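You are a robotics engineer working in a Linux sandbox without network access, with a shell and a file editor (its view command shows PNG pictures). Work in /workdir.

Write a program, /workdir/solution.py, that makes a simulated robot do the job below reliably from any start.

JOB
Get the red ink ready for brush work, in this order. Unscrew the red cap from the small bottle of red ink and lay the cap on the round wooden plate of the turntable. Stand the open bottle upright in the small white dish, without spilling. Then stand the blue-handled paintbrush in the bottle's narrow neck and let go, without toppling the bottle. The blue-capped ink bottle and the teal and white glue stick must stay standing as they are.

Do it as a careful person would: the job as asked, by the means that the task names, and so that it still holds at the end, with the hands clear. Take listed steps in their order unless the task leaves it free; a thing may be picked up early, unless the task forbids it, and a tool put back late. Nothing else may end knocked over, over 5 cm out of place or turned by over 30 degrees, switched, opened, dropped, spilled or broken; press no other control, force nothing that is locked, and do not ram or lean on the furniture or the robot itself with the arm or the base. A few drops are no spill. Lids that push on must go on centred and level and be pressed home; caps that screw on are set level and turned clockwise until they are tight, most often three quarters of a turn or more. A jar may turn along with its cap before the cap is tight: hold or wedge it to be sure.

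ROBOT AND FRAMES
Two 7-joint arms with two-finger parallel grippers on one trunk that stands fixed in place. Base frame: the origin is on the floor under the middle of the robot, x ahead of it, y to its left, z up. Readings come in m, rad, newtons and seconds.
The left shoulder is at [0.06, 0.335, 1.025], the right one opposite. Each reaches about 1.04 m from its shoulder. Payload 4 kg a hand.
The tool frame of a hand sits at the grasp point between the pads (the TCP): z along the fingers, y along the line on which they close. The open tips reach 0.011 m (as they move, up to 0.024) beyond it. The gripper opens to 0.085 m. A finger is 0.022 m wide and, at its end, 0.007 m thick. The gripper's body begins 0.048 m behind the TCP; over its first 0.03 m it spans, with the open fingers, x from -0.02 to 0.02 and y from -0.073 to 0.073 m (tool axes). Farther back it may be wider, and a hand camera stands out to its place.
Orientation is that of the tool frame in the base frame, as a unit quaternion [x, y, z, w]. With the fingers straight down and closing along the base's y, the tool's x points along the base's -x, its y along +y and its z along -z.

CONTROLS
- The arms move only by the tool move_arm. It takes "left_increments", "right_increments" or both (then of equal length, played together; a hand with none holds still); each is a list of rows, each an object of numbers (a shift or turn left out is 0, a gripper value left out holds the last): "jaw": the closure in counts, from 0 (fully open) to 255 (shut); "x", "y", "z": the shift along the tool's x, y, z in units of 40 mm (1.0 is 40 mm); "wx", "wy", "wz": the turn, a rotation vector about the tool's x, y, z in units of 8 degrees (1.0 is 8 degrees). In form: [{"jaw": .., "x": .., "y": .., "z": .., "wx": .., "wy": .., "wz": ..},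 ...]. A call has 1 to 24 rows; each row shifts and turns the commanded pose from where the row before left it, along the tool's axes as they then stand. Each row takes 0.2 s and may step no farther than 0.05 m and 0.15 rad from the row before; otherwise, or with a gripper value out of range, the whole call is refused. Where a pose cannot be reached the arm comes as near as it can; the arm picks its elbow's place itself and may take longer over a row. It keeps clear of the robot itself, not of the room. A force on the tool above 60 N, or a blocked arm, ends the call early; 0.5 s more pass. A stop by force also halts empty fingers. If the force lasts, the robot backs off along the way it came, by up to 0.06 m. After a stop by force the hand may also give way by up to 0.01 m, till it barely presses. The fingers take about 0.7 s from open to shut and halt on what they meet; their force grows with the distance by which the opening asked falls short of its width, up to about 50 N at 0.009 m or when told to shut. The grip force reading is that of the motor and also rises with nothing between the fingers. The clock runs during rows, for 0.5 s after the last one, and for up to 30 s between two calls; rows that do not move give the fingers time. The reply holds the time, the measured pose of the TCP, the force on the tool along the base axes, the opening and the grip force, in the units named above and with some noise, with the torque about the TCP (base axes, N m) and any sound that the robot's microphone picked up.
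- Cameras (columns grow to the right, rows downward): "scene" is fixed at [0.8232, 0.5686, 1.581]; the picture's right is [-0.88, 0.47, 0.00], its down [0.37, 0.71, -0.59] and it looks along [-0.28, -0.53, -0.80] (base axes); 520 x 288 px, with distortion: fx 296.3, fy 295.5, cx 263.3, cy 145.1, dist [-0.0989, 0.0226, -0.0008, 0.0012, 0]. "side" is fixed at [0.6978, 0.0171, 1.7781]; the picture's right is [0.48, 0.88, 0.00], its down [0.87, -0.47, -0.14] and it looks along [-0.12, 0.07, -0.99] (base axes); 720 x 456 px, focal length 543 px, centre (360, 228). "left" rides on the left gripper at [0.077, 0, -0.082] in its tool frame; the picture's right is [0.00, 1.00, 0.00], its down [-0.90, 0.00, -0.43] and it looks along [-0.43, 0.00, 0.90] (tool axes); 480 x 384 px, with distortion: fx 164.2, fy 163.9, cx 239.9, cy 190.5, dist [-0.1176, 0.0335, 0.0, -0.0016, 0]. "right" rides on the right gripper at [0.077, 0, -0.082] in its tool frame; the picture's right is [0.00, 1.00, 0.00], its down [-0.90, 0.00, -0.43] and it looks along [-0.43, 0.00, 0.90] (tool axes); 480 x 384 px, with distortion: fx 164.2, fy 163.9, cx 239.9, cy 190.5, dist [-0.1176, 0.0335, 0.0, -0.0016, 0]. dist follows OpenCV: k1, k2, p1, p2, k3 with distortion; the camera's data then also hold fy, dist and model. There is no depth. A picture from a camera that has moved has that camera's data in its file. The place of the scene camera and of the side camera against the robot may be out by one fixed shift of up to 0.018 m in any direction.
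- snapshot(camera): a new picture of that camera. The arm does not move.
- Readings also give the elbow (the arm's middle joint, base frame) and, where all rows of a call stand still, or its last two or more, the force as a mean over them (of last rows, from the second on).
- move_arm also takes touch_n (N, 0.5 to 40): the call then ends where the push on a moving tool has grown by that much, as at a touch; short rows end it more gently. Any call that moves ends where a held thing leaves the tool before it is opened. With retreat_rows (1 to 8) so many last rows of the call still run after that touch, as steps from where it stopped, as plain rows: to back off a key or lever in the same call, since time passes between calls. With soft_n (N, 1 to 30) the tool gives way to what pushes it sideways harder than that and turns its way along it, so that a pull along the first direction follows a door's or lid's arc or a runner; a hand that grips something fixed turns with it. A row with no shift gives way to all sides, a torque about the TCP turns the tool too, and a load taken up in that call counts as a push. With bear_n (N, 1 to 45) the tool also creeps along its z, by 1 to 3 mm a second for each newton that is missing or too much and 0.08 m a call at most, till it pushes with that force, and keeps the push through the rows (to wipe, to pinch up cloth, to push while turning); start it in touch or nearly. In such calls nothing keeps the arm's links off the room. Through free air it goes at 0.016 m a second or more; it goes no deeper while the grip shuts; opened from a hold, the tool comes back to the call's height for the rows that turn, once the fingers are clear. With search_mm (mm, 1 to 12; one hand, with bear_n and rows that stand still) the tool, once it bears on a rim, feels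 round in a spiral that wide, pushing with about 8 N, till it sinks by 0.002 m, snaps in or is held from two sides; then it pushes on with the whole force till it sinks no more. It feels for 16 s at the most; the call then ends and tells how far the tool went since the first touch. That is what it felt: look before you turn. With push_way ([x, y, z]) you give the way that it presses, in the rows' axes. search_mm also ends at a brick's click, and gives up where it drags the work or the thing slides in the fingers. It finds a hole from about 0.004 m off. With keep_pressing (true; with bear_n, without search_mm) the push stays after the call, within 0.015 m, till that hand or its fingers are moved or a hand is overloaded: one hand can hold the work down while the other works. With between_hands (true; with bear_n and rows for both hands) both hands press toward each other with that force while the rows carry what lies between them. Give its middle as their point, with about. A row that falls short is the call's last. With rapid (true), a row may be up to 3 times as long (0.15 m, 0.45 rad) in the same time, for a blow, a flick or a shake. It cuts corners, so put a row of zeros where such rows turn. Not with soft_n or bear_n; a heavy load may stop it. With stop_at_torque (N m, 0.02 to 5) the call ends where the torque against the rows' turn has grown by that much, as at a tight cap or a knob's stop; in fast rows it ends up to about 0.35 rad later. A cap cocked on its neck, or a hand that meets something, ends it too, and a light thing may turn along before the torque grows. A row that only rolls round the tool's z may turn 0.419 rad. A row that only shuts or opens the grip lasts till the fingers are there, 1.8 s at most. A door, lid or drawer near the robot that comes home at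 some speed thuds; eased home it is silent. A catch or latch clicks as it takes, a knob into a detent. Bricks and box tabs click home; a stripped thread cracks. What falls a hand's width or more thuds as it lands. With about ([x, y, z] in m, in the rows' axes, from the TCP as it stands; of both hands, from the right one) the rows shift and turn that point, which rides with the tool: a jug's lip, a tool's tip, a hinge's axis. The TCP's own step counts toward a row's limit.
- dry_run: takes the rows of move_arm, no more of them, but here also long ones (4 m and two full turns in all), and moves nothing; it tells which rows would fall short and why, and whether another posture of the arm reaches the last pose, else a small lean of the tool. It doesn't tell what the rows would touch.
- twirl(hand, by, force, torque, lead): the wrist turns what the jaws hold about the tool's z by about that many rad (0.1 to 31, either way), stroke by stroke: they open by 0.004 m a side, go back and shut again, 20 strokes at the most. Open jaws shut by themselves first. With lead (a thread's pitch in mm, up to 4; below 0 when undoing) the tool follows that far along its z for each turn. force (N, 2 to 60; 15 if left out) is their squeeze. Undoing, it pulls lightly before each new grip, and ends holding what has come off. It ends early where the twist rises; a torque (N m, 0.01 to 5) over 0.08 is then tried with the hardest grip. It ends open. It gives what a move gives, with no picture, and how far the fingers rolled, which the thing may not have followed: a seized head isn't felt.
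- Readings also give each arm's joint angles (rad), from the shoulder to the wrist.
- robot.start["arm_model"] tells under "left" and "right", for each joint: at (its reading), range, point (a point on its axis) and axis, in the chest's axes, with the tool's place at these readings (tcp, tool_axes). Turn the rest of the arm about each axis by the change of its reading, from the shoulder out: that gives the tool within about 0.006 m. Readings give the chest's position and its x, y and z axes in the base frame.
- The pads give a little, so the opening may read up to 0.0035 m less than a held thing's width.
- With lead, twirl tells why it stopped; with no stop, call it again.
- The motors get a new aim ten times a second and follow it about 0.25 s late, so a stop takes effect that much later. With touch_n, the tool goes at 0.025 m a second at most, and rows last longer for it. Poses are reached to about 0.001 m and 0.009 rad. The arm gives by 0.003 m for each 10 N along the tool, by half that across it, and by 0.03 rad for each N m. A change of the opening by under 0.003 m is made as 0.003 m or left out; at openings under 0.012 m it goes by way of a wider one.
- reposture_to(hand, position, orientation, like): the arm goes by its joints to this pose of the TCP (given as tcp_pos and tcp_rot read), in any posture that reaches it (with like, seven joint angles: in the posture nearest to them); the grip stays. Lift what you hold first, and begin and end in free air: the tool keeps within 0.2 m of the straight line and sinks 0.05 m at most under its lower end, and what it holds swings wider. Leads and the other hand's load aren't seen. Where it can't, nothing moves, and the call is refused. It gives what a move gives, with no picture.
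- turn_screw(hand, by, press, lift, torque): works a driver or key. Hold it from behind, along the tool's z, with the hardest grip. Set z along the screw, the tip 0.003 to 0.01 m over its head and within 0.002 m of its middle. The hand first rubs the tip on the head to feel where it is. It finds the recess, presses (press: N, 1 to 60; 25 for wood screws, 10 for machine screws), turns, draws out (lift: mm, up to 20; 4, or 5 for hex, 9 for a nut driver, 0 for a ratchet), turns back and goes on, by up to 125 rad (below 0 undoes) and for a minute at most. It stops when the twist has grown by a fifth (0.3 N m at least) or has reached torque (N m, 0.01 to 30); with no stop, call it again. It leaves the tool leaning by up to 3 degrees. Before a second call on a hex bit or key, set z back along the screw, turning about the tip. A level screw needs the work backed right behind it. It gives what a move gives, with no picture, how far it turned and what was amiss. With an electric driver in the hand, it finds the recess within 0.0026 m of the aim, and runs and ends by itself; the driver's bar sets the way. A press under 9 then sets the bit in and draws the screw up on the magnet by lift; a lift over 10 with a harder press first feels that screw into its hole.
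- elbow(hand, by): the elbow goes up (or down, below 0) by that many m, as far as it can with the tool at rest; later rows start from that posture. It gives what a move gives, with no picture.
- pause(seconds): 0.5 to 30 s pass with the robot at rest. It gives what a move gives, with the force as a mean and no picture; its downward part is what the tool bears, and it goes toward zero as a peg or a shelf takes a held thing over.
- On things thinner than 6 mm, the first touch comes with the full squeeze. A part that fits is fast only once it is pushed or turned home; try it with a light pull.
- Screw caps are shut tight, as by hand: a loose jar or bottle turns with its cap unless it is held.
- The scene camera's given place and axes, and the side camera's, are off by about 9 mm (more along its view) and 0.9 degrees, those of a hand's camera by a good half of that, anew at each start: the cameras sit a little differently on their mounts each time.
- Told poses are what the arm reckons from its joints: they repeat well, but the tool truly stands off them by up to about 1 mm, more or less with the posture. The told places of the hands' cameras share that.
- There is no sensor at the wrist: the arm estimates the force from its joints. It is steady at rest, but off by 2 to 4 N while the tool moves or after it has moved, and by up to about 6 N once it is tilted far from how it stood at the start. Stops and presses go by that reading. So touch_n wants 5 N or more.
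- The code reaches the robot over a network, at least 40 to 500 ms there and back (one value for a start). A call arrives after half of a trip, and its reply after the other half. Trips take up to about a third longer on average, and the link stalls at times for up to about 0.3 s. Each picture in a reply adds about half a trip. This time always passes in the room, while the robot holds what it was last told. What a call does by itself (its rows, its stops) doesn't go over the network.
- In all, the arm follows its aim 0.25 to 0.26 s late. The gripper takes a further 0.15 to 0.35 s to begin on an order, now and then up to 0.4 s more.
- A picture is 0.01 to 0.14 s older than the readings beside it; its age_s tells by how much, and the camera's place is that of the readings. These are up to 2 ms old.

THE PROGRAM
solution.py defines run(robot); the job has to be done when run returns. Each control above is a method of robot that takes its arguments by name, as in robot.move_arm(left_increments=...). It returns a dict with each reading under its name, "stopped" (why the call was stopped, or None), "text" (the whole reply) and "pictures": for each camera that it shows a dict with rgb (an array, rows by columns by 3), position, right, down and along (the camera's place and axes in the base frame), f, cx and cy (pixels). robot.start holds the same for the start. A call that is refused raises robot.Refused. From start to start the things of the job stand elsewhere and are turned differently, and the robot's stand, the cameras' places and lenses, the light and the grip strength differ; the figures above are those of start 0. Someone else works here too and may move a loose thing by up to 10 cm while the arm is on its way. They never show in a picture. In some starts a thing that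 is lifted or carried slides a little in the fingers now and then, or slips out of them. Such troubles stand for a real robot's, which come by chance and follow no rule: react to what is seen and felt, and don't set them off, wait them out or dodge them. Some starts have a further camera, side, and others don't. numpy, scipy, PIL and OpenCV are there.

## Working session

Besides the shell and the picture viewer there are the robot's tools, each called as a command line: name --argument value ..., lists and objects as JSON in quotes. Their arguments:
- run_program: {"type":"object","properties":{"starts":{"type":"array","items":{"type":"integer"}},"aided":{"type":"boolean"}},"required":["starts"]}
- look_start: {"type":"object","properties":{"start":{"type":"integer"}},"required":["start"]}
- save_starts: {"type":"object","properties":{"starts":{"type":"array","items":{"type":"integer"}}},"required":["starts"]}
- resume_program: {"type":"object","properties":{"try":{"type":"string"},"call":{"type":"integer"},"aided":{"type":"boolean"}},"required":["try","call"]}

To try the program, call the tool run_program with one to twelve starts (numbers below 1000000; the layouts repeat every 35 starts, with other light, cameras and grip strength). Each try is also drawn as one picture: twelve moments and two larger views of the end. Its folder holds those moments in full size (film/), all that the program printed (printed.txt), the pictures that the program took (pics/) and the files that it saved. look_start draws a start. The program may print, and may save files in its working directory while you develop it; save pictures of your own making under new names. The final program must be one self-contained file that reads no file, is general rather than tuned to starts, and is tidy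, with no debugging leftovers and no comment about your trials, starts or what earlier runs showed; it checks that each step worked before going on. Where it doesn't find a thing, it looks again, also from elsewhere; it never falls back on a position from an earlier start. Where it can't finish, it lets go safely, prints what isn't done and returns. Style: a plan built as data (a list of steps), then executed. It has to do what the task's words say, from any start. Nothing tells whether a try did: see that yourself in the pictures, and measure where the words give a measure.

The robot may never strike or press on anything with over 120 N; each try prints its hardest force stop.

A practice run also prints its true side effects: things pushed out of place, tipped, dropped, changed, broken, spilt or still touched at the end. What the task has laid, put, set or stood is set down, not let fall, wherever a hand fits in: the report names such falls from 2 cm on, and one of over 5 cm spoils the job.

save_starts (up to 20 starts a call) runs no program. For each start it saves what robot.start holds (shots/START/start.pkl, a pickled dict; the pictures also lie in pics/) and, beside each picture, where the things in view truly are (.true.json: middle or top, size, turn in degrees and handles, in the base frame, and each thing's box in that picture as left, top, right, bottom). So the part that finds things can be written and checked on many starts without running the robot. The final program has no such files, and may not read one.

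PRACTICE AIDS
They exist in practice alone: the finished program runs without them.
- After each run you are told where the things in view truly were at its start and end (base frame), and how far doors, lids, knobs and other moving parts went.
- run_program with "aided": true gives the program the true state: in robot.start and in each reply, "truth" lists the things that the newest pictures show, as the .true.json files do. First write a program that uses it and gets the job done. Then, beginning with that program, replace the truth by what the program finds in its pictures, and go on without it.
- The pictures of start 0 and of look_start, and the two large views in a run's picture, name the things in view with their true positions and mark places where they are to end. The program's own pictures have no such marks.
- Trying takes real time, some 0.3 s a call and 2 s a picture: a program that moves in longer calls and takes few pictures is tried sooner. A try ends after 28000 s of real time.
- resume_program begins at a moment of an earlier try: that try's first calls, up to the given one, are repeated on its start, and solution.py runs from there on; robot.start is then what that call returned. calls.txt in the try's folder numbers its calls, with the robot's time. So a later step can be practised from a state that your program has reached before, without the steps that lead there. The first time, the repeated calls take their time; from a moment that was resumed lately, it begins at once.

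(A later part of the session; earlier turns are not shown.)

```bash
cd /workdir/dev; wc -l src/*.py; cat src/5_steps.py
```

```text
   50 src/0_head.py
   98 src/1_geometry.py
  357 src/2_vision.py
  163 src/3_arm.py
  306 src/4_job.py
  650 src/5_steps.py
 1624 total

# ------------------------------------------------------------------ taking and setting down

# How a thing is gripped: the tool's z that comes to the thing's axis, the height there, the
# opening on the way in, the widths that a good grip reads, and the leans, the best one first.
Grip = namedtuple("Grip", "depth height opening widths leans")

BY_CAP = Grip(0.0185, 0.052, 0.052, (0.028, 0.035), (25, 15, 35, 45))
BY_BODY = Grip(0.0175, 0.02, 0.06, (0.037, 0.044), (20, 10, 28, 36, 44))
BY_NECK = Grip(0.0185, 0.05, 0.046, (0.021, 0.031), (20, 10, 30, 40))
FROM_SIDE = Grip(0.011, 0.021, 0.064, (0.037, 0.044), (66,))
LOOSE_CAP = Grip(0.0185, 0.007, 0.044, (0.01, 0.035), (10, 0, 20, 30, 40))
BY_HANDLE = Grip(0.0185, 0.0, 0.026, (0.004, 0.013), (35, 25, 45))

STANDOFF = 0.075
LOW = 0.012             # how high above the table a bottle is carried
OVER_DISH = 0.046       # so high, it clears the dish's rim even if it has slid down by that much
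STROKE = 60
PITCH = 0.003
PULL = 0.007            # to try whether the cap is off
BRUSH_GRIP = 0.115      # from the tip
DIP = (-0.025, 0.062)   # the tip's depth in the neck: before it goes in, and at the most
BRUSH_LEAN = 4          # away from the hand, so that it comes to rest on the far side


def grip_pose(grip, place, heading, lean):
    return pose_with(grip.depth * UP, place + grip.height * UP, heading, lean)


def grip_option(job, arm, name, grip, pose, cost=0.0):
    poses = [backed(pose, STANDOFF), pose]
    if not arm.spans(poses):
        return Option(cost, poses, -1)
    swept = placed(arm.outline(grip.opening), np.linspace(*poses, 4))
    base = job.base(name, job.middle(name))[0] if name == "cap" else None
    return Option(cost, poses, job.gap(swept, skip=[name, base]))


def from_above(job, arm, name, grip, goal):
    """Grips from above, best those whose lean also lets the hand reach a goal."""
    place = job.things[name]
    for (rank, lean), turn in product(enumerate(grip.leans), range(-60, 61, 10)):
        pose = grip_pose(grip, place, job.toward(arm, place) + turn, lean)
        later = grip_pose(grip, goal, job.toward(arm, goal), lean - 4)
        cost = 0.2 * rank + abs(turn) / 120 + (0 if arm.spans(later) else 5)
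        yield grip_option(job, arm, name, grip, pose, cost)


def close_in(job, arm, name, grip, options, aim):
    """Brings the open fingers near a thing, looking on the way, and gives the pose to grip it.
    aim gives that pose for the thing's newest place and a chosen pose."""
    def as_planned(within):
        return job.stays(name, arm, within) and grip_option(job, arm, name, grip, aim(pose)).gap > 0

    for _ in range(5):
        hover, pose = job.choose(arm, options(), f"to take the {name}")
        job.travel(arm, hover)
        arm.open(grip.opening)
        if as_planned(0.012):
            touched = arm.move(backed(aim(pose), 0.035), step=0.01, touch=10)
            if not touched and as_planned(0.006):
                return aim(pose)
            arm.move(hover)
        job.seek(name, arm)
    raise Trouble(f"the {name} does not stay where it is seen")


def squeeze(arm, name, grip):
    """Shuts the fingers; if they don't hold the thing, they open and draw back."""
    if not grip.widths[0] < arm.shut() < grip.widths[1]:
        arm.open(grip.opening)
        arm.move(backed(arm.pose, STANDOFF))
        raise Trouble(f"the {arm.name} hand missed the {name}")


def take(job, arm, name, grip, options):
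    """Grips a round thing where it stands."""
    pose = close_in(job, arm, name, grip, options,
                    lambda chosen: grip_pose(grip, job.things[name], *chosen[3:]))
    arm.settle(backed(pose, 0.035))
    if arm.feel_toward(pose, 0.003) > 0.005:
        arm.move(backed(pose, STANDOFF))
        raise Trouble(f"the {arm.name} hand met something on its way to the {name}")
    squeeze(arm, name, grip)
    foot, closing = job.things[name], arm.frame[:, 1]
    foot = foot - closing * ((foot - arm.place) @ closing)
    job.things[name] = foot
    arm.hold(name, foot, foot + rings(PROFILES[name]))


def lift(arm, height):
    arm.move(shifted(arm.pose, height * UP), step=0.008)


def pick_up(job, arm, name, grips, goal, height):
    """Lifts a round thing to a height above the table, by the first grip for which there is room."""
    def has_room(grip):
        return any(option.gap > TIGHT for option in from_above(job, arm, name, grip, goal))

    grip = next(filter(has_room, grips), grips[0])
    take(job, arm, name, grip, lambda: from_above(job, arm, name, grip, goal))
    lift(arm, max(job.table + height - job.things[name][2], LOW))


def carry(job, arm, goal):
    """Takes a load to a pose. Where it has to go higher, it stays low till it is nearly there."""
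    low = np.r_[goal[:2], arm.place[2], goal[3:]]
    if apart(low, arm.place) > 0.1 and goal[2] - low[2] > 0.015:
        near = shifted(low, 0.09 * unit(arm.place - low[:3]))
        if job.room(arm, near) > ROOMY / 2:
            with suppress(NoWay):
                job.travel(arm, near)
    job.travel(arm, goal)


def set_down(job, arm, places, base, rise, slack):
    """Carries the load to the best of the places, sets it down, opens by the slack and checks it.
    places() gives (cost, place) pairs on the thing named base, or on the table if that is None."""
    load, lean, opening = arm.load, arm.pose[4], arm.load.width + slack

    def option(pose, cost=0.0):
        poses = [shifted(pose, rise * UP), pose]
        gap = job.gap(placed(arm.outline(opening), poses), skip=[base]) if arm.spans(poses) else -1
        return Option(cost + abs(pose[3] - arm.pose[3]) / 120, poses, gap)

    for _ in range(5):
        options = [option(pose_with(load.foot, place, job.toward(arm, place) + turn, lean), cost)
                   for (cost, place), turn in product(places(), range(-70, 71, 10))]
        hover, pose = job.choose(arm, options, f"to set the {load.name} down")
        planned = job.things.get(base)
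        carry(job, arm, hover)
        view = job.look(arm)
        job.refresh(view)
        if base and not job.note(base, view):
            put_aside(job, arm)
            job.seek(base, arm)
            raise Trouble(f"the {base} was not where it had been")
        shift = job.things[base] - planned if base else np.zeros(3)
        pose = shifted(pose, shift)
        if np.linalg.norm(shift) < 0.012 and option(pose).gap > 0:
            break
    else:
        raise Trouble(f"the place for the {load.name} does not stay as it is seen")
    arm.settle(shifted(pose, rise * UP))
    above = arm.feel_toward(shifted(pose, -0.008 * UP), 0.012) - 0.008
    # A load that has slid down in the fingers touches early; far down, they hold a narrower part.
    if not -0.008 < above < (rise if arm.opening < load.width - 0.002 else LOW + 0.005):
        arm.move(shifted(pose, rise * UP), step=0.008)
        raise Trouble(f"the {load.name} did not come to rest where it should")
    job.things[load.name] = pose[:3] + axes(pose) @ load.foot
    arm.open(opening)
    lift(arm, STANDOFF)
    if not job.stays(load.name, arm, 0.008):
        job.seek(load.name, arm)


def free_spots(job, name, margin=0.01):
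    """Places that keep clear of the other things, and that far inside what is known of the table."""
    hull = ConvexHull(np.array(job.ground)[:, :2])
    low, high = hull.min_bound, hull.max_bound
    for x, y in product(np.arange(low[0], high[0], 0.012), np.arange(low[1], high[1], 0.012)):
        place = np.array([x, y, job.table])
        if (hull.equations @ [x, y, 1]).max() < -margin and job.gap(place[None], skip=[name]) > 0.04:
            yield place


def put_aside(job, arm):
    """Sets the load down on the table, near where it was taken."""
    origin = job.things[arm.load.name]
    spots = sorted(free_spots(job, arm.load.name), key=lambda place: apart(place, origin))[:60:4]
    set_down(job, arm, lambda: [(apart(place, origin), place) for place in spots], None, OVER_DISH, 0.015)


# ------------------------------------------------------------------ the steps

def locate(job, views):
    """Finds the things in all the pictures together. The height at which their lines of sight
    meet refines the table's."""
    heights = []
    for name in ("closed bottle", "blue bottle", "dish", "glue stick", "plate"):
        seen = [(view.eye, place) for view in views if (place := job.find(name, view)) is not None]
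        if seen:
            eyes, places = map(np.array, zip(*seen))
            job.things[name] = meeting_point(eyes, places + mark_height(name) * UP) - mark_height(name) * UP
            if len(seen) > 3 and name not in ("glue stick", "plate"):
                heights.append(job.things[name][2])
    if heights:
        job.table += np.clip(np.median(heights) - job.table, -0.005, 0.005)
    for place in job.things.values():
        place[2] = job.table
    brushes = [(view.slant(brush[0]), brush) for view in views if (brush := job.find("brush", view)) is not None]
    if brushes:
        job.things["brush"] = min(brushes, key=lambda pair: pair[0])[1]


def survey(job):
    """Calibrates both hand cameras and finds the things."""
    job.things.clear()
    job.left.untwist()
    job.right.untwist()
    # The left hand steps aside while the right one looks, already turned for its own first look.
    job.travel(job.left, job.station(job.left, (*PARKED[:3], *LOOKOUTS[0][3:])))
    views = []
    for arm in (job.right, job.left):
        own, poses = [], []
        for lookout in LOOKOUTS:
            job.travel(arm, job.station(arm, lookout))
            own.append(job.look(arm))
            poses.append(arm.pose)
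        job.park(arm)
        arm.camera, job.table = calibrate(own, poses, job.table)
        views += own
    locate(job, views)
    for bystander in ("blue bottle", "glue stick"):
        if bystander not in job.things:
            attempt(job, f"find the {bystander}", Job.seek, bystander, job.left)
    for name in ("closed bottle", "dish", "plate", "brush"):
        if name not in job.things:
            job.seek(name, job.left)
    for name, place in job.things.items():
        if name == "brush":
            job.ground.extend(place)
        else:
            foot_radius = min(PROFILES[name][0][0], 0.07)
            job.ground.extend(place + rings([(foot_radius, 0)], 8))


def surveyed(job):
    return bool(job.ground)


def turning_pose(place, heading):
    return grip_pose(BY_CAP, place, heading, 0)


def holds(job, place, spare=0.008):
    """The right hand's holds on a bottle at this place that leave the left hand room to turn the cap."""
    left, name = job.left, "closed bottle"
    if not left.spans([turning_pose(place + spare * unit(place - left.shoulder), 0)]):
        return
    for heading in range(0, 101, 10):
        pose = grip_pose(FROM_SIDE, place, heading, FROM_SIDE.leans[0])
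        option = grip_option(job, job.right, name, FROM_SIDE, pose, abs(heading - 45) / 100)
        if option.gap > TIGHT:
            turning = [turning_pose(place, heading + turn) for turn in (-STROKE / 2, 0, STROKE / 2)]
            gap = job.gap(placed(hand_points(BY_CAP.opening), turning), skip=[name])
            yield option._replace(gap=min(option.gap, gap))


def work_spot(job):
    """The best place for the bottle while it is opened."""
    here = job.things["closed bottle"]
    rated = [(option.cost + 2 * apart(place, here) - 200 * min(option.gap, ROOMY), place)
             for place in free_spots(job, "closed bottle")
             for option in holds(job, place, spare=0.014) if option.gap > 2 * TIGHT]
    if not rated:
        raise Trouble("there is no place where both hands reach the bottle")
    return min(rated, key=lambda pair: pair[0])[1]


def bring_bottle(job):
    """Stands the closed bottle where both hands can work on it."""
    job.park(job.right)
    if not job.left.load:
        pick_up(job, job.left, "closed bottle", [BY_CAP], work_spot(job), LOW)
    set_down(job, job.left, lambda: [(0, work_spot(job))], None, LOW, 0.02)


def bottle_at_hand(job):
    if bottle_open(job) or job.right.load:
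        return True
    return not job.left.load and any(o.gap > TIGHT for o in holds(job, job.things["closed bottle"]))


def cap_comes_off(job):
    """Draws the cap up a little at a time, till it is well clear of the neck. If it is still on,
    the right hand comes along with the first pull, unless the bottle slides in one of the hands."""
    left, right = job.left, job.right
    height = right.place[2]
    for pulls in range(1, 6):
        left.nudge(PULL)
        if left.opening < BY_CAP.widths[0]:
            raise Trouble("the cap slipped out of the left hand")
        firm = right.opening > FROM_SIDE.widths[0] and right.read("gripper_force") > 10
        if right.place[2] > height + 0.002 or not firm:
            break
    else:
        return True
    left.nudge(-PULL * pulls)
    if pulls > 1 or not firm:
        left.open(BY_CAP.opening)
        job.rise(left)
        release_bottle(job)
        raise Trouble("the bottle slid in the fingers")
    return False


def turn_cap_off(job, pose):
    """Turns the cap stroke by stroke and lifts it off. False if the fingers find the neck bare."""
    left = job.left
    for stroke in range(20):
        width = left.shut()
        if BY_NECK.widths[0] < width < BY_CAP.widths[0]:
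            return False
        if not BY_CAP.widths[0] <= width < BY_CAP.widths[1]:
            raise Trouble("the left hand missed the cap")
        climb = PITCH * STROKE / 360 if stroke < 8 else 0
        left.nudge(climb, STROKE)
        if cap_comes_off(job):
            return True
        left.open(0.041)
        # Having let go, the hand rests over the cap's axis.
        pose = np.r_[left.place[:2], pose[2] + climb, pose[3:]]
        left.nudge(0, -STROKE)
        left.settle(pose)
    raise Trouble("the cap does not come off")


def unscrew_cap(job):
    """The right hand holds the bottle while the left takes the cap off."""
    left, right, name = job.left, job.right, "closed bottle"
    if not right.load:
        job.park(left)
        take(job, right, name, FROM_SIDE, lambda: holds(job, job.things[name]))
    pose = turning_pose(job.things[name], right.pose[3] - STROKE / 2)
    job.travel(left, shifted(pose, 0.09 * UP))
    left.open(BY_CAP.opening)
    left.move(shifted(pose, 0.025 * UP))
    if left.feel_toward(pose, 0.003) > 0.005:
        raise Trouble("the left hand met something on its way to the cap")
    taken = turn_cap_off(job, pose)
    cap = left.place - (BY_CAP.depth + BY_CAP.height - CAP_SEAT) * UP
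    left.hold("cap", cap, cap + rings(PROFILES["cap"]))
    job.things["cap"], job.things["open bottle"] = cap, job.things.pop(name)
    right.load = right.load._replace(name="open bottle")
    if not taken:
        left.lose()


def bottle_open(job):
    return "open bottle" in job.things


def release_bottle(job):
    right = job.right
    right.open(FROM_SIDE.opening)
    right.move(backed(right.pose, STANDOFF))
    job.park(right)


def bottle_released(job):
    return job.right.load is None or job.right.load.name == "brush"


def lay_cap(job):
    def places():
        offsets = np.r_[[np.zeros(3)], rings([(0.03, 0), (0.055, 0)], 6)]
        return [(20 * np.linalg.norm(o), job.things["plate"] + PLATE_TOP * UP + o) for o in offsets]

    job.park(job.right)
    if not job.left.load:
        pick_up(job, job.left, "cap", [LOOSE_CAP], places()[0][1], PLATE_TOP + 0.02)
    set_down(job, job.left, places, "plate", 0.02, 0.02)


def cap_on_plate(job):
    if job.left.load:
        return not job.held("cap")
    return apart(job.things["cap"], job.things["plate"]) < 0.075


def stand_bottle(job):
    job.park(job.right)
    if not job.left.load:
        job.seek("dish", job.left)
        pick_up(job, job.left, "open bottle", [BY_BODY, BY_NECK], job.things["dish"], LOW)
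    set_down(job, job.left, lambda: [(0, job.things["dish"] + DISH_FLOOR * UP)], "dish",
             OVER_DISH - DISH_FLOOR, 0.007)


def bottle_in_dish(job):
    return not job.held("open bottle") and apart(job.things["open bottle"], job.things["dish"]) < 0.011


def hold_brush(arm, brush):
    arm.hold("brush", brush[0], np.linspace(*brush, 20))


def brush_grip(brush, along, heading, lean):
    """The pose that grips a lying brush that far from its tip, headed along it the nearer way."""
    way = unit(brush[1] - brush[0])
    heading += (bearing(way) - heading + 90) % 180 - 90
    return grip_pose(BY_HANDLE, brush[0] + along * way, heading, lean)


def dipping_grips(brush):
    """Grips with the tip on the camera's side, from which the hand can turn the brush upright."""
    heading = bearing(brush[0] - brush[1])
    for (rank, lean), shift in product(enumerate(BY_HANDLE.leans), (0, 0.02, -0.01)):
        yield 0.2 * rank + 20 * abs(shift), brush_grip(brush, BRUSH_GRIP + shift, heading, lean)


def moving_grips(brush):
    """Any grips that will do to move the brush."""
    heading = bearing(brush[0] - brush[1])
    for along, turn, lean in product(np.arange(0.04, 0.18, 0.015), (0, -180, 180), range(-30, 31, 15)):
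        cost = 10 * abs(along - 0.09) + abs(lean) / 60 + abs(turn) / 180
        yield cost, brush_grip(brush, along, heading + turn, lean)


def grip_brush(job, arm, grips):
    """Lifts the lying brush by the best of the grips."""
    def options():
        return [grip_option(job, arm, "brush", BY_HANDLE, pose, cost) for cost, pose in grips(job.things["brush"])]

    def aim(chosen):
        tip, end = brush = job.things["brush"]
        along = (placed(BY_HANDLE.depth * UP[None], chosen)[0] - tip) @ unit(end - tip)
        return brush_grip(brush, along, *chosen[3:])

    pose = close_in(job, arm, "brush", BY_HANDLE, options, aim)
    arm.move(shifted(pose, 0.018 * UP), step=0.01)
    if arm.feel_toward(shifted(pose, -0.007 * UP), 0.015) > 0.016:
        arm.move(backed(pose, STANDOFF))
        raise Trouble(f"the {arm.name} hand met something on its way to the brush")
    lift(arm, 0.0012)
    squeeze(arm, "brush", BY_HANDLE)
    hold_brush(arm, job.things["brush"])
    # A brush that has rolled under a rim is drawn out sideways first.
    aside = max(np.outer([0, 0.025, -0.025], arm.frame[:, 1]),
                key=lambda shift: min(job.gap(arm.located(arm.load.points) + shift), 0.008))
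    arm.settle(shifted(arm.pose, aside))
    lift(arm, 0.03)


def lay_options(job, arm):
    """Ways to lay the held brush down, best those after which the right hand can take it for dipping."""
    ends = arm.load.points[[0, -1]]
    ahead, _, down = ends[0] - ends[1]
    lean = np.degrees(np.arctan(down / ahead))
    for spot, heading in product(list(free_spots(job, "brush", margin=0.055))[::4], range(-180, 181, 30)):
        pose = pose_with(ends.mean(axis=0), spot + BRUSH_RADIUS * UP, heading, lean)
        _, later = next(dipping_grips(placed(ends, pose)))
        if arm.spans(pose):
            poses = [shifted(pose, 0.03 * UP), pose]
            handy = abs(later[3]) < 65 and grip_option(job, job.right, "brush", BY_HANDLE, later).gap > 0.01
            cost = 5 * apart(spot, arm.place) + abs(later[3]) / 60 + (0 if handy else 5)
            yield grip_option(job, arm, "brush", BY_HANDLE, pose, cost)._replace(poses=poses)


def lay_brush(job, arm):
    hover, pose = job.choose(arm, lay_options(job, arm), "to lay the brush down")
    job.travel(arm, hover)
    arm.feel_toward(shifted(pose, -0.005 * UP), 0.012)
    job.things["brush"] = arm.located(arm.load.points[[0, -1]])
    arm.open(BY_HANDLE.opening)
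    arm.move(backed(arm.pose, STANDOFF))


def take_brush(job):
    """The right hand takes the brush. If it lies awkwardly, either hand takes it to lay it better."""
    left, right = job.left, job.right
    for arm in (left, right):
        if arm.load:
            lay_brush(job, arm)
    for arm, grips in ((right, dipping_grips), (right, moving_grips), (left, moving_grips)):
        job.park(job.other(arm))
        with suppress(NoWay):
            return grip_brush(job, arm, grips)
    job.seek("brush", right)
    raise Trouble("neither hand can get at the brush")


def brush_in_hand(job):
    if job.right.load:
        return any(option.gap > TIGHT for option in dips(job))
    return brush_in_bottle(job)


def dip_pose(job, heading, depth):
    """The pose that has the held brush on a line through the neck, its tip that deep inside."""
    load = job.right.load
    way = unit(load.foot - load.points[-1])
    lean = BRUSH_LEAN - np.degrees(np.arctan2(way[0], way[2]))
    return pose_with(load.foot - depth * way, job.things["open bottle"] + NECK_TOP * UP, heading, lean)


def dips(job, best=-150, weight=0.01):
    """The right hand's ways to lower the held brush into the neck, best those near a heading."""
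    for heading in range(-210, -79, 10):
        poses = [dip_pose(job, heading, depth) for depth in DIP]
        if -70 < poses[0][4] < -30 and job.right.spans(poses):
            swept = placed(hand_points(0.04), [*poses, backed(poses[1], STANDOFF)])
            yield Option(weight * abs(heading - best), poses, job.gap(swept))


def views_of_held_brush(job):
    """The left hand's pictures of the brush in the right: from where it is, then from elsewhere."""
    left, right = job.left, job.right
    yield job.look(left)
    for turn, slant in ((115, 50), (65, 50), (90, 30)):
        with suppress(NoWay):
            yield job.watch(left, right.located(right.load.points[5]), right.pose[3] + turn, slant, 0.24)


def start_over(job, reason):
    """Takes the brush away and looks for the bottle anew, the second time from right above it."""
    job.park(job.left)
    job.park(job.right)
    for _ in range(2):
        job.seek("open bottle", job.left)
    raise Trouble(reason)


def check_aim(job):
    """Notes how the brush sits in the fingers, and makes sure that the bottle has not been moved."""
    right, planned = job.right, job.things["open bottle"]
    for view in views_of_held_brush(job):
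        job.note("dish", view, slack=MOVED)
        if (brush := job.find_held(view, right)) is not None:
            break
    else:
        raise Trouble("the brush in the right hand cannot be made out")
    hold_brush(right, brush)
    seen = job.note("open bottle", view, slack=MOVED) or job.note("open bottle", job.look(right), slack=MOVED)
    if not seen or job.things["open bottle"] is not planned:
        start_over(job, "the open bottle was not where it had been")


def aim_brush(job):
    """Brings the held brush upright over the neck, and gives the poses before and after it goes in."""
    right, what = job.right, "to bring the brush to the bottle"
    job.park(job.left)
    hover, _ = job.choose(right, dips(job), what)
    job.travel(right, hover)
    job.face(job.left, job.things["open bottle"] + (NECK_TOP + 0.03) * UP, hover[3] + 90, 40, 0.24)
    for _ in range(4):
        check_aim(job)
        hover, deep = job.choose(right, dips(job, hover[3], weight=0.2), what)
        if np.linalg.norm(hover[:3] - right.place) < 0.004 and abs(hover - right.pose)[3:].max() < 3:
            right.settle(hover)
            return hover, deep
        job.travel(right, hover)
    raise Trouble("the brush does not keep still in the fingers")


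def stand_brush(job):
    """Lowers the brush till it touches the bottle's floor, sees that it is inside, and lets go."""
    left, right = job.left, job.right
    hover, deep = aim_brush(job)
    neck = job.things["open bottle"] + NECK_TOP * UP
    short = right.feel_toward(deep, 0.02)
    brush = job.find_held(job.look(left), right)
    if short > 0.028 or (brush is not None and off_line(neck, brush[0], unit(brush[1] - brush[0])) > 0.011):
        right.move(hover, step=0.006)
        start_over(job, "the brush did not go into the neck")
    job.things["brush"] = right.located(right.load.points[[0, -1]])
    right.open(0.016)
    right.open(0.036)
    right.move(backed(right.pose, STANDOFF + 0.01), step=0.012)
    job.note("brush", job.look(left))


def brush_in_bottle(job):
    return not job.held("brush") and upright(job.things["brush"])


def withdraw(job):
    """Looks at each result once more, and parks both hands."""
    left = job.left
    job.park(job.right)
    for names, target, turn, slant in ((("brush", "dish"), job.things["open bottle"] + 0.08 * UP, -35, 35),
                                       (("cap", "plate"), job.things["cap"], 0, 10)):
        view = job.watch(left, target, job.toward(left, target) + turn, slant, 0.28)
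        for name in names:
            if not job.note(name, view, slack=MOVED):
                job.seek(name, left)
    job.park(left)
    job.checked = all(step.done(job) for step in PLAN[:-1])


# ------------------------------------------------------------------ the plan

Step = namedtuple("Step", "what do done tries")

PLAN = [
    Step("find the things", survey, surveyed, 2),
    Step("stand the red ink where both hands reach it", bring_bottle, bottle_at_hand, 6),
    Step("unscrew the red cap", unscrew_cap, bottle_open, 7),
    Step("let go of the open bottle", release_bottle, bottle_released, 2),
    Step("lay the cap on the turntable's plate", lay_cap, cap_on_plate, 6),
    Step("stand the open bottle in the dish", stand_bottle, bottle_in_dish, 6),
    Step("take up the brush", take_brush, brush_in_hand, 12),
    Step("stand the brush in the bottle's neck", stand_brush, brush_in_bottle, 7),
    Step("draw the hands back and check the work", withdraw, lambda job: job.checked, 3),
]


def regroup(job):
    """After trouble, brings the empty hands up out of the way and looks for what they lost."""
    lost = []
    for arm in (job.left, job.right):
        if arm.lost:
            job.things[arm.lost.name] = job.fallen(arm, arm.lost)
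            lost.append((arm.lost.name, arm))
            arm.lost = None
        if not arm.load:
            if arm.squeezing:
                arm.open(max(arm.opening + 0.015, 0.05))
            job.rise(arm)
    for name, arm in lost:
        job.seek(name, arm)


def let_go(job, arm):
    """Puts down what a hand still holds, and parks it."""
    if arm is job.right and not bottle_released(job):
        release_bottle(job)
    elif arm.load and arm.load.name == "brush":
        lay_brush(job, arm)
    elif arm.load:
        put_aside(job, arm)
    job.park(arm)


def attempt(job, what, action, *arguments):
    """Runs an action and tells whether it went through. No error may leave a hand holding something."""
    try:
        action(job, *arguments)
    except Exception as trouble:
        print(f"While trying to {what}: {trouble}.")
        return False
    return True


def run(robot):
    """Always works on the first step that is not done: each step is checked before the next one
    begins, and one that has come undone is repeated."""
    job = Job(robot)
    tries = {step: step.tries for step in PLAN}
    while step := next((step for step in PLAN if not step.done(job)), None):
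        if not tries[step]:
            for arm in (job.left, job.right):
                attempt(job, f"free the {arm.name} hand", let_go, arm)
            print("Not done: " + "; ".join(later.what for later in PLAN[PLAN.index(step):]) + ".")
            return
        tries[step] -= 1
        if not attempt(job, step.what, step.do):
            attempt(job, "regroup", regroup)
    print("The job is done.")
```

```bash
cd /workdir/dev; cat src/4_job.py
```

```text
# ------------------------------------------------------------------ the room and ways through it

# One way to do something: its cost, the poses that it needs and the least gap that it leaves.
Option = namedtuple("Option", "cost poses gap")

ROOMY = 0.018           # a gap that is wide enough
TIGHT = 0.003           # the least gap that will do
MOVED = 0.018           # a thing seen this far from its place has been moved

# Poses of the left hand, with heights above the table; the right hand's are mirrored.
PARKED = (0.51, 0.44, 0.27, 0, 20)
LOOKOUTS = [(0.60, 0.16, 0.19, -180, 0), (0.64, 0.14, 0.17, -90, 0), (0.66, 0.06, 0.16, -35, 45),
            (0.66, 0.15, 0.18, 0, 20), (0.70, 0.27, 0.17, 25, 35)]
FURTHER_LOOKOUTS = [(0.57, 0.05, 0.24, -30, 20), (0.60, 0.36, 0.24, 20, 15), (0.73, 0.2, 0.24, 0, 35)]

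SMALL = ("closed bottle", "open bottle", "blue bottle", "cap", "glue stick")
# What a thing may come to stand on, the highest first: within what radius, and how high.
IN_DISH = ("dish", 0.03, DISH_FLOOR)
BASES = {"cap": [("open bottle", 0.012, 0.05), ("plate", 0.1, PLATE_TOP), IN_DISH], "open bottle": [IN_DISH]}


class Job:
    """What is known of the room, and how the hands look and move in it."""

    def __init__(self, robot):
        self.robot = robot
        readings = dict(robot.start)
        self.left, self.right = Arm(robot, readings, "left"), Arm(robot, readings, "right")
        self.table = table_height([View(readings["pictures"][name])
                                   for name in ("left", "right", "scene")], 0.6, 0.92)
        self.things = {}        # places by name; for the brush, its tip and its end
        self.ground = []        # points known to lie over the table
        self.checked = False

    def other(self, arm):
        return self.right if arm is self.left else self.left

    def held(self, name):
        return any(arm.load and arm.load.name == name for arm in (self.left, self.right))

    def station(self, arm, pose):
        return np.array(pose) * [1, arm.side, 1, arm.side, 1] + [0, 0, self.table, 0, 0]

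    # -- room

    def gap(self, points, skip=()):
        """The least distance from these points to the things that stand or lie about."""
        posts = []
        for name, place in self.things.items():
            if name in skip or self.held(name):
                continue
            if name == "brush" and upright(place):
                posts.append((*self.things["open bottle"][:2], 0.06, place[0, 2] + BRUSH_LENGTH))
            elif name == "brush":
                posts += [(x, y, 0.008, z + 0.006) for x, y, z in np.linspace(*place, 14)]
            else:
                posts += [(*place[:2], max(r0, r1), place[2] + h1)
                          for (r0, _), (r1, h1) in zip(PROFILES[name], PROFILES[name][1:])]
        least = 0.05
        for x, y, radius, top in posts:
            near = points[points[:, 2] < top + least]
            if len(near):
                out, above = np.hypot(near[:, 0] - x, near[:, 1] - y) - radius, near[:, 2] - top
                corner = (out > 0) & (above > 0)
                least = min(least, np.where(corner, np.hypot(out, above), np.maximum(out, above)).min())
        return float(least)

    def room(self, arm, poses):
        """The least gap that a hand and its load leave to the things, the other hand and the table.
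        The table's height is well known, so half as much will do there."""
        other = self.other(arm)
        points = placed(arm.outline(), poses)
        to_hand = cKDTree(placed(other.outline(), other.pose)).query(points, distance_upper_bound=0.06)[0]
        return min(self.gap(points), to_hand.min() - 0.005, 2 * (points[:, 2].min() - self.table))

    def choose(self, arm, options, what):
        """The poses of the roomiest option within reach; among roomy ones, of the cheapest."""
        fit = sorted((o for o in options if o.gap > TIGHT),
                     key=lambda o: o.cost - 200 * min(o.gap, ROOMY))
        for option in fit[:40]:
            if arm.can_follow(option.poses):
                return option.poses
        raise NoWay(f"the {arm.name} hand has no room or no reach {what}")

    def come_clear(self, arm):
        """Lifts a hand straight up if it or its load is down in or between things."""
        points = arm.located(arm.outline())
        if self.gap(points) < 0:
            height = next((h for h in np.arange(0.02, 0.2, 0.01) if self.gap(points + h * UP) > ROOMY), 0.2)
            arm.move(shifted(arm.pose, height * UP), step=0.008)

    def travel(self, arm, goal):
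        """Goes to a pose round or over whatever is in the way. A load stays low and goes slowly."""
        self.come_clear(arm)
        start = arm.pose
        ends = min(self.room(arm, start), self.room(arm, goal))
        across = np.cross(unit(goal[:3] - start[:3] + [1e-6, 0, 0]), UP)
        routes = [[goal]]
        for lift, swerve in product((0, 0.02, 0.05, 0.1, 0.15), (0, 0.04, -0.04, 0.08, -0.08, 0.14, -0.14)):
            top = max(start[2], goal[2]) + lift
            a, b = shifted(start, (top - start[2]) * UP), shifted(goal, (top - goal[2]) * UP)
            routes.append([a, shifted((a + b) / 2, swerve * across), b, goal])

        def cost(route):
            corners = np.array([start, *route])[:, :3]
            length = np.linalg.norm(np.diff(corners, axis=0), axis=1).sum()
            return length + (5 * corners[:, 2].max() if arm.load else 0)

        routes.sort(key=cost)
        for margin in (ROOMY, ROOMY / 2, TIGHT):
            for route in routes:
                poses = between([start, *route], 0.012, 6)
                if self.room(arm, poses) >= min(margin, ends - 0.002) and arm.can_follow(route):
                    arm.move(*route, step=0.015 if arm.load else 0.03)
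                    arm.settle(goal)
                    return
        raise NoWay(f"the {arm.name} hand finds no free way")

    def park(self, arm):
        goal = self.station(arm, PARKED)
        if np.linalg.norm(arm.place - goal[:3]) > 0.02:
            self.travel(arm, goal)
        if not arm.load:
            arm.untwist()

    def rise(self, arm):
        """Lifts an empty hand straight up till it is above the things."""
        height = self.table + 0.15 - arm.place[2]
        if height > 0:
            arm.move(shifted(arm.pose, height * UP))

    # -- finding things in a picture

    def base(self, name, place):
        """The name of what a thing stands on at a place (None for the table), and its height."""
        for base, radius, height in BASES.get(name, ()):
            if apart(place, self.things[base]) < radius:
                return base, self.things[base][2] + height
        return None, self.table

    def fallen(self, arm, load):
        """Where a load that left a hand is likely to be."""
        if load.name == "brush":
            return arm.located(load.points[[0, -1]]) * [1, 1, 0] + (self.table + BRUSH_RADIUS) * UP
        place = arm.located(load.foot)
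        return np.r_[place[:2], self.base(load.name, place)[1]]

    def vacant(self, name, place):
        """Whether no other small thing is known to stand at a place."""
        others = set(SMALL) & set(self.things) - {name, self.base(name, place)[0]}
        return name not in SMALL or all(self.held(o) or apart(place, self.things[o]) > 0.03 for o in others)

    def grounded(self, name, view, point):
        """Where a round thing stands if its mark lies on the line of sight through a point."""
        height, ray = mark_height(name), point - view.eye
        for level in [self.things[base][2] + top for base, _, top in BASES.get(name, ())] + [self.table]:
            place = view.eye + ray * (level + height - view.eye[2]) / ray[2] - height * UP
            if abs(self.base(name, place)[1] - level) < 1e-4:
                break
        return place

    def find_round(self, name, view, middle, reach):
        marks = MARKS[name]
        if name in self.things:
            near = fit_round(view, marks, self.things[name])
            credible = apart(near.place, self.things[name]) < 0.01 or in_plain_view(view, marks[0], near.place)
            if near.score > 0.5 and credible and self.vacant(name, near.place):
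                return np.r_[near.place[:2], self.base(name, near.place)[1]]
        points = likely_discs(view, marks[0], np.r_[middle[:2], self.table + mark_height(name)], reach)
        found = [fit_round(view, marks, self.grounded(name, view, point)) for point in points]
        least = 0.85 if name == "blue bottle" else 0.65     # its label looks much like its cap
        found = [s for s in found
                 if s.score > least and in_plain_view(view, marks[0], s.place) and self.vacant(name, s.place)]
        return max(found, key=lambda s: s.score).place if found else None

    def find_lying(self, view, middle, reach):
        """The brush on the table. Its ferrule tells its ends apart, unless it lies as before."""
        last = self.things.get("brush", np.inf)
        middle = np.r_[middle[:2], self.table + BRUSH_RADIUS]
        for handle in find_handles(view, middle, np.eye(3)[:2], reach + BRUSH_LENGTH / 2):
            brush = brush_from(handle.collar, handle.way)
            known = handle.ferrule > 0.45 or abs(brush - last).max() < 0.012
            if known and min(handle.step, handle.length) > 0.6 and view.slant(handle.collar) < 55:
                return brush
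        return None

    def find_standing(self, view):
        """The brush, taken as upright, if its handle is seen to begin in the open bottle's neck."""
        neck = self.things["open bottle"] + NECK_TOP * UP
        for handle in find_handles(view, neck, square_to(neck - view.eye), 0.12):
            in_line = off_line(neck, handle.collar, handle.way) < 0.012
            if in_line and np.linalg.norm(handle.collar - neck) < 0.025 and min(handle.step, handle.length) > 0.3:
                return brush_from(neck, UP)
        return None

    def find_held(self, view, arm):
        """The brush in a hand. Where the handle's beginning does not show, it is taken to be as before."""
        tip, end = arm.located(arm.load.points[[0, -1]])
        way = unit(end - tip)
        collar = tip + BRUSH_HEAD * way
        handles = find_handles(view, collar + 0.03 * way, arm.frame.T[::2], 0.1)
        for handle in sorted(handles, key=lambda handle: -handle.length):
            if handle.way @ way > 0.85 and off_line(arm.place, handle.collar, handle.way) < 0.03:
                slide = (handle.collar - collar) @ handle.way
                clear = handle.step > 0.4 and abs(slide) < 0.035
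                return brush_from(handle.collar - (0 if clear else slide) * handle.way, handle.way)
        return None

    def find(self, name, view, reach=0.16):
        """A thing's place in a picture, within reach of where it was if that is known; or None."""
        middle, reach = (self.middle(name), reach) if name in self.things else (view.eye, 0.45)
        if name != "brush":
            return self.find_round(name, view, middle, reach)
        standing = self.find_standing(view) if "open bottle" in self.things else None
        return self.find_lying(view, middle, reach) if standing is None else standing

    # -- looking

    def look(self, arm):
        view = View(self.robot.snapshot(camera=arm.name)["pictures"][arm.name], arm.camera)
        for hand in (self.left, self.right):
            for part in hand_parts(round(1000 * hand.opening)):
                view.cover(hand.located(part))
            if hand.load and hand.load.name != "brush":
                view.cover(hand.located(hand.load.points))
        return view

    def face(self, arm, target, heading, slant, distance):
        """Points a hand's camera at a target from about that heading, slant from the vertical and distance."""
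        options = []
        for turn, tip, back in product(range(-60, 61, 15), (-20, -10, 0, 10), (0, 0.04, 0.08)):
            way = axes([0, 0, 0, heading + turn, slant + tip])[:, 2]
            pose = pose_with(CAMERA, target - (distance + back) * way, heading + turn, slant + tip + 10)
            if arm.spans(pose):
                cost = abs(turn) / 60 + abs(tip) / 40 + back * 6
                options.append(Option(cost, [pose], self.room(arm, pose) - 0.012))
        self.travel(arm, self.choose(arm, options, "to look")[0])

    def watch(self, arm, *sight):
        self.face(arm, *sight)
        return self.look(arm)

    def toward(self, arm, place):
        return bearing(place - arm.shoulder)

    def middle(self, name):
        return np.atleast_2d(self.things[name]).mean(axis=0)

    def note(self, name, view, slack=0.0, reach=0.16):
        """Tells whether a picture shows a thing, and keeps its place if it is off by more than the slack.
        What stood on a thing that has been moved is taken to have gone along."""
        found = self.find(name, view, reach)
        if found is None:
            return False
        shift = found - self.things.get(name, np.inf)
        if abs(shift).max() > MOVED:
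            for rider in set(BASES) & set(self.things):
                if not self.held(rider) and self.base(rider, self.things[rider])[0] == name:
                    self.things[rider] = self.things[rider] + shift
        if abs(shift).max() > slack:
            self.things[name] = found
        return True

    def refresh(self, view):
        """Keeps up with things that have been moved."""
        for name in list(self.things):
            if not self.held(name):
                self.note(name, view, slack=MOVED)

    def stays(self, name, arm, within):
        """Looks from where the hand is. True if the thing is still within that much of its place."""
        before, view = self.things[name], self.look(arm)
        self.refresh(view)
        return self.note(name, view) and abs(self.things[name] - before).max() < within

    def search_views(self, name, arm):
        """One hand's pictures of a thing's last place and then of the whole table."""
        if name in self.things:
            with suppress(NoWay):
                place = self.middle(name)
                yield self.watch(arm, place, self.toward(arm, place), 10, 0.27)
        for lookout in FURTHER_LOOKOUTS + LOOKOUTS[::-1]:
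            pose = self.station(arm, lookout)
            if self.room(arm, pose) > ROOMY:
                with suppress(NoWay):
                    self.travel(arm, pose)
                    yield self.look(arm)

    def seek(self, name, arm):
        """Looks for a thing till it is found, with this hand and then the other, if they are free."""
        for seeker in (arm, self.other(arm)):
            if seeker.load:
                continue
            self.rise(seeker)
            if not self.other(seeker).load:
                self.rise(self.other(seeker))
                self.park(self.other(seeker))
            for view in self.search_views(name, seeker):
                self.refresh(view)
                if self.note(name, view, reach=0.3):
                    if seeker is not arm:
                        self.park(seeker)
                    return
        raise Trouble(f"the {name} is nowhere to be seen")
```

```bash
cd /workdir/dev; cat src/3_arm.py; cat src/0_head.py
```

```text
# ------------------------------------------------------------------ arms

# What a hand holds: its grip width, and its foot (a brush's tip) and outline in the tool frame.
Load = namedtuple("Load", "name width foot points")

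WRIST = np.array([0.0, 0.0, -0.31])
WRIST_RANGE = (0.335, 0.715)    # from the shoulder
FULL_OPENING = 0.085
ELBOW_UP = [0.0, 0.3, 0.0, 1.5, 0.0, 1.3]   # joint angles in radians, without the wrist's roll


class Arm:
    """One arm, moved by poses. The two arms share one dict of the newest readings."""

    def __init__(self, robot, readings, name):
        self.robot, self.readings, self.name = robot, readings, name
        self.side = 1 if name == "left" else -1
        model = readings["arm_model"][name]
        chest = np.array(readings["chest axes"]).T
        self.shoulder = readings["chest position"] + chest @ model["point"][1]
        self.roll_sense = np.sign(model["axis"][6][2])
        self.heading = np.degrees(model["at"][6]) * self.roll_sense
        self.camera = Camera()
        self.squeezing = False
        self.load = self.lost = None

    def read(self, key):
        return np.array(self.readings[f"{self.name}_{key}"])

    @property
    def place(self):
        return self.read("tcp_pos")

    @property
    def frame(self):
        return Rotation.from_quat(self.read("tcp_rot")).as_matrix()

    @property
    def opening(self):
        return float(self.read("grip_width"))

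    @property
    def pose(self):
        x, y, z = self.frame.T
        turn = (bearing(y) + 90 - self.heading + 180) % 360 - 180
        return np.r_[self.place, self.heading + turn, np.degrees(np.arctan2(x[2], -z[2]))]

    def outline(self, opening=None):
        """The hand and its load in the tool frame."""
        points = hand_points(self.opening if opening is None else opening)
        return points if self.load is None else np.r_[points, self.load.points]

    def located(self, points):
        """Points of the tool in the base frame."""
        return self.place + points @ self.frame.T

    def rows(self, poses):
        place, frame, rows = self.place, self.frame, []
        for pose in poses:
            shift = frame.T @ (pose[:3] - place) / 0.04
            turn = Rotation.from_matrix(frame.T @ axes(pose)).as_rotvec(degrees=True) / 8
            rows.append(dict(zip(("x", "y", "z", "wx", "wy", "wz"), np.r_[shift, turn].tolist())))
            place, frame = pose[:3], axes(pose)
        return rows

    def spans(self, poses):
        """Whether the arm's length suits all these poses."""
        lengths = np.linalg.norm(placed(WRIST[None], poses) - self.shoulder, axis=1)
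        return WRIST_RANGE[0] <= lengths.min() and lengths.max() <= WRIST_RANGE[1]

    def can_follow(self, path):
        rows = self.rows(between([self.pose, *path], 0.2, 35))
        try:
            reply = self.robot.dry_run(**{f"{self.name}_increments": rows})
        except self.robot.Refused:
            return False
        return "every row is in reach" in reply["text"]

    def play(self, rows, **options):
        """Runs rows and tells whether they were stopped."""
        reply = self.robot.move_arm(**{f"{self.name}_increments": rows}, **options)
        self.readings.update(reply)
        return bool(reply["stopped"])

    def check_load(self):
        left_tool = f"({self.name} hand): the held thing left" in (self.readings.get("stopped") or "")
        if self.load and (left_tool or self.opening < 0.6 * self.load.width):
            self.lose()

    def lose(self):
        self.lost, self.load = self.load, None
        raise Trouble(f"the {self.lost.name} slipped out of the {self.name} hand")

    def move(self, *path, step=0.03, touch=None):
        """Follows a path. With touch (N) it stops at a contact, and tells whether it did."""
        poses = between([self.pose, *path], step, 7)
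        options = {"touch_n": touch} if touch else {}
        for first in range(0, len(poses), 24):
            part = poses[first:first + 24]
            stopped = self.play(self.rows(part), **options)
            self.heading = part[len(part) // 2, 3]
            self.check_load()
            if stopped and touch:
                return True
            if stopped or np.linalg.norm(self.place - part[-1, :3]) > 0.012:
                raise Trouble(f"the {self.name} hand did not get where it was sent")
        return False

    def untwist(self):
        """With the hand in free air, brings back a shoulder that has turned far round or a flipped wrist."""
        joints = self.read("joint angles")
        if abs(joints[0]) > 1.2 or joints[5] < 0:
            roll = float(np.clip(np.radians(self.pose[3]) * self.roll_sense, -3, 3))
            with suppress(self.robot.Refused):
                self.readings.update(self.robot.reposture_to(
                    hand=self.name, position=self.place.tolist(), orientation=self.read("tcp_rot").tolist(),
                    like=[*ELBOW_UP, roll]))

    def settle(self, pose):
        """Goes to a pose nearby, to within a millimetre."""
        if np.linalg.norm(self.place - pose[:3]) > 0.001:
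            self.move(pose, step=0.01)

    def nudge(self, rise, turn=0):
        """Lifts and turns a hand that points straight down, from the pose that it was last told.
        Unlike move, this takes no notice of how far a fixed thing in its grip deflects it."""
        count = int(np.ceil(max(abs(rise) / 0.002, abs(turn) / 7.5)))
        stopped = self.play([{"z": -rise / count / 0.04, "wz": -turn / count / 8}] * count)
        self.heading += turn
        if stopped:
            raise Trouble(f"the {self.name} hand was stopped")

    def open(self, opening):
        self.load, self.squeezing = None, False
        if abs(self.opening - opening) > 0.002:
            self.play([{"jaw": round(255 * (1 - opening / FULL_OPENING))}])

    def shut(self):
        """Shuts the fingers and tells the width of what they hold."""
        self.squeezing = True
        self.play([{"jaw": 255}])
        return self.opening

    def hold(self, name, foot, points):
        """Notes what the fingers hold, by its foot and outline in the base frame."""
        self.load = Load(name, self.opening, (foot - self.place) @ self.frame,
                         (points - self.place) @ self.frame)

    def feel_toward(self, pose, sure):
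        """Moves toward a pose till the hand touches, and tells how far short of it that was.
        A touch more than `sure` short counts only if it comes twice."""
        way, last = unit(self.place - pose[:3]), None
        for _ in range(6):
            if not self.move(pose, step=0.003, touch=5):
                return 0.0
            short = float((self.place - pose[:3]) @ way)
            if short < sure or (last is not None and last - short < 0.002):
                break
            last = short
            self.move(shifted(pose, (short + 0.004) * way))
        return short

"""Get the red ink ready for brush work.

The hand cameras are calibrated on the table's grain and find the things. The left hand
stands the closed bottle where both hands reach it, the right hand holds it, and the left
unscrews the cap and lays it on the turntable. The left hand then stands the bottle in the
dish, and the right hand stands the brush in its neck.

Lengths are in metres and angles in degrees. A pose is [x, y, z, heading, lean]: the fingers
lean from straight down toward the heading and close along a level line; the camera is on
the side of the heading. A thing's place is the middle of its foot.
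"""
from collections import namedtuple
from contextlib import suppress
from functools import cached_property, lru_cache
from itertools import combinations, product

import cv2
import numpy as np
from scipy.optimize import least_squares
from scipy.spatial import ConvexHull, cKDTree
from scipy.spatial.transform import Rotation

UP = np.array([0.0, 0.0, 1.0])

# Round things, as (radius, height) from the foot upward.
PROFILES = {
    "closed bottle": [(0.0205, 0.0), (0.0205, 0.034), (0.016, 0.046), (0.016, 0.059)],
    "open bottle": [(0.0205, 0.0), (0.0205, 0.034), (0.0135, 0.045), (0.0135, 0.056)],
    "blue bottle": [(0.0205, 0.0), (0.0205, 0.034), (0.016, 0.046), (0.016, 0.059)],
    "cap": [(0.016, 0.0), (0.016, 0.013)],
    "dish": [(0.03, 0.0), (0.045, 0.029)],
    "plate": [(0.109, 0.031), (0.109, 0.045)],
    "glue stick": [(0.0125, 0.0), (0.0125, 0.097)],
}
CAP_SEAT = 0.046        # the cap's foot above the bottle's
NECK_TOP = 0.056
DISH_FLOOR = 0.007
PLATE_TOP = 0.045
BRUSH_LENGTH = 0.19
BRUSH_RADIUS = 0.0055
BRUSH_HEAD = 0.05       # ferrule and bristles


class Trouble(Exception):
    """A step did not go as it should; it may be tried again."""


class NoWay(Trouble):
    """A move could not be planned, and nothing has moved."""
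```

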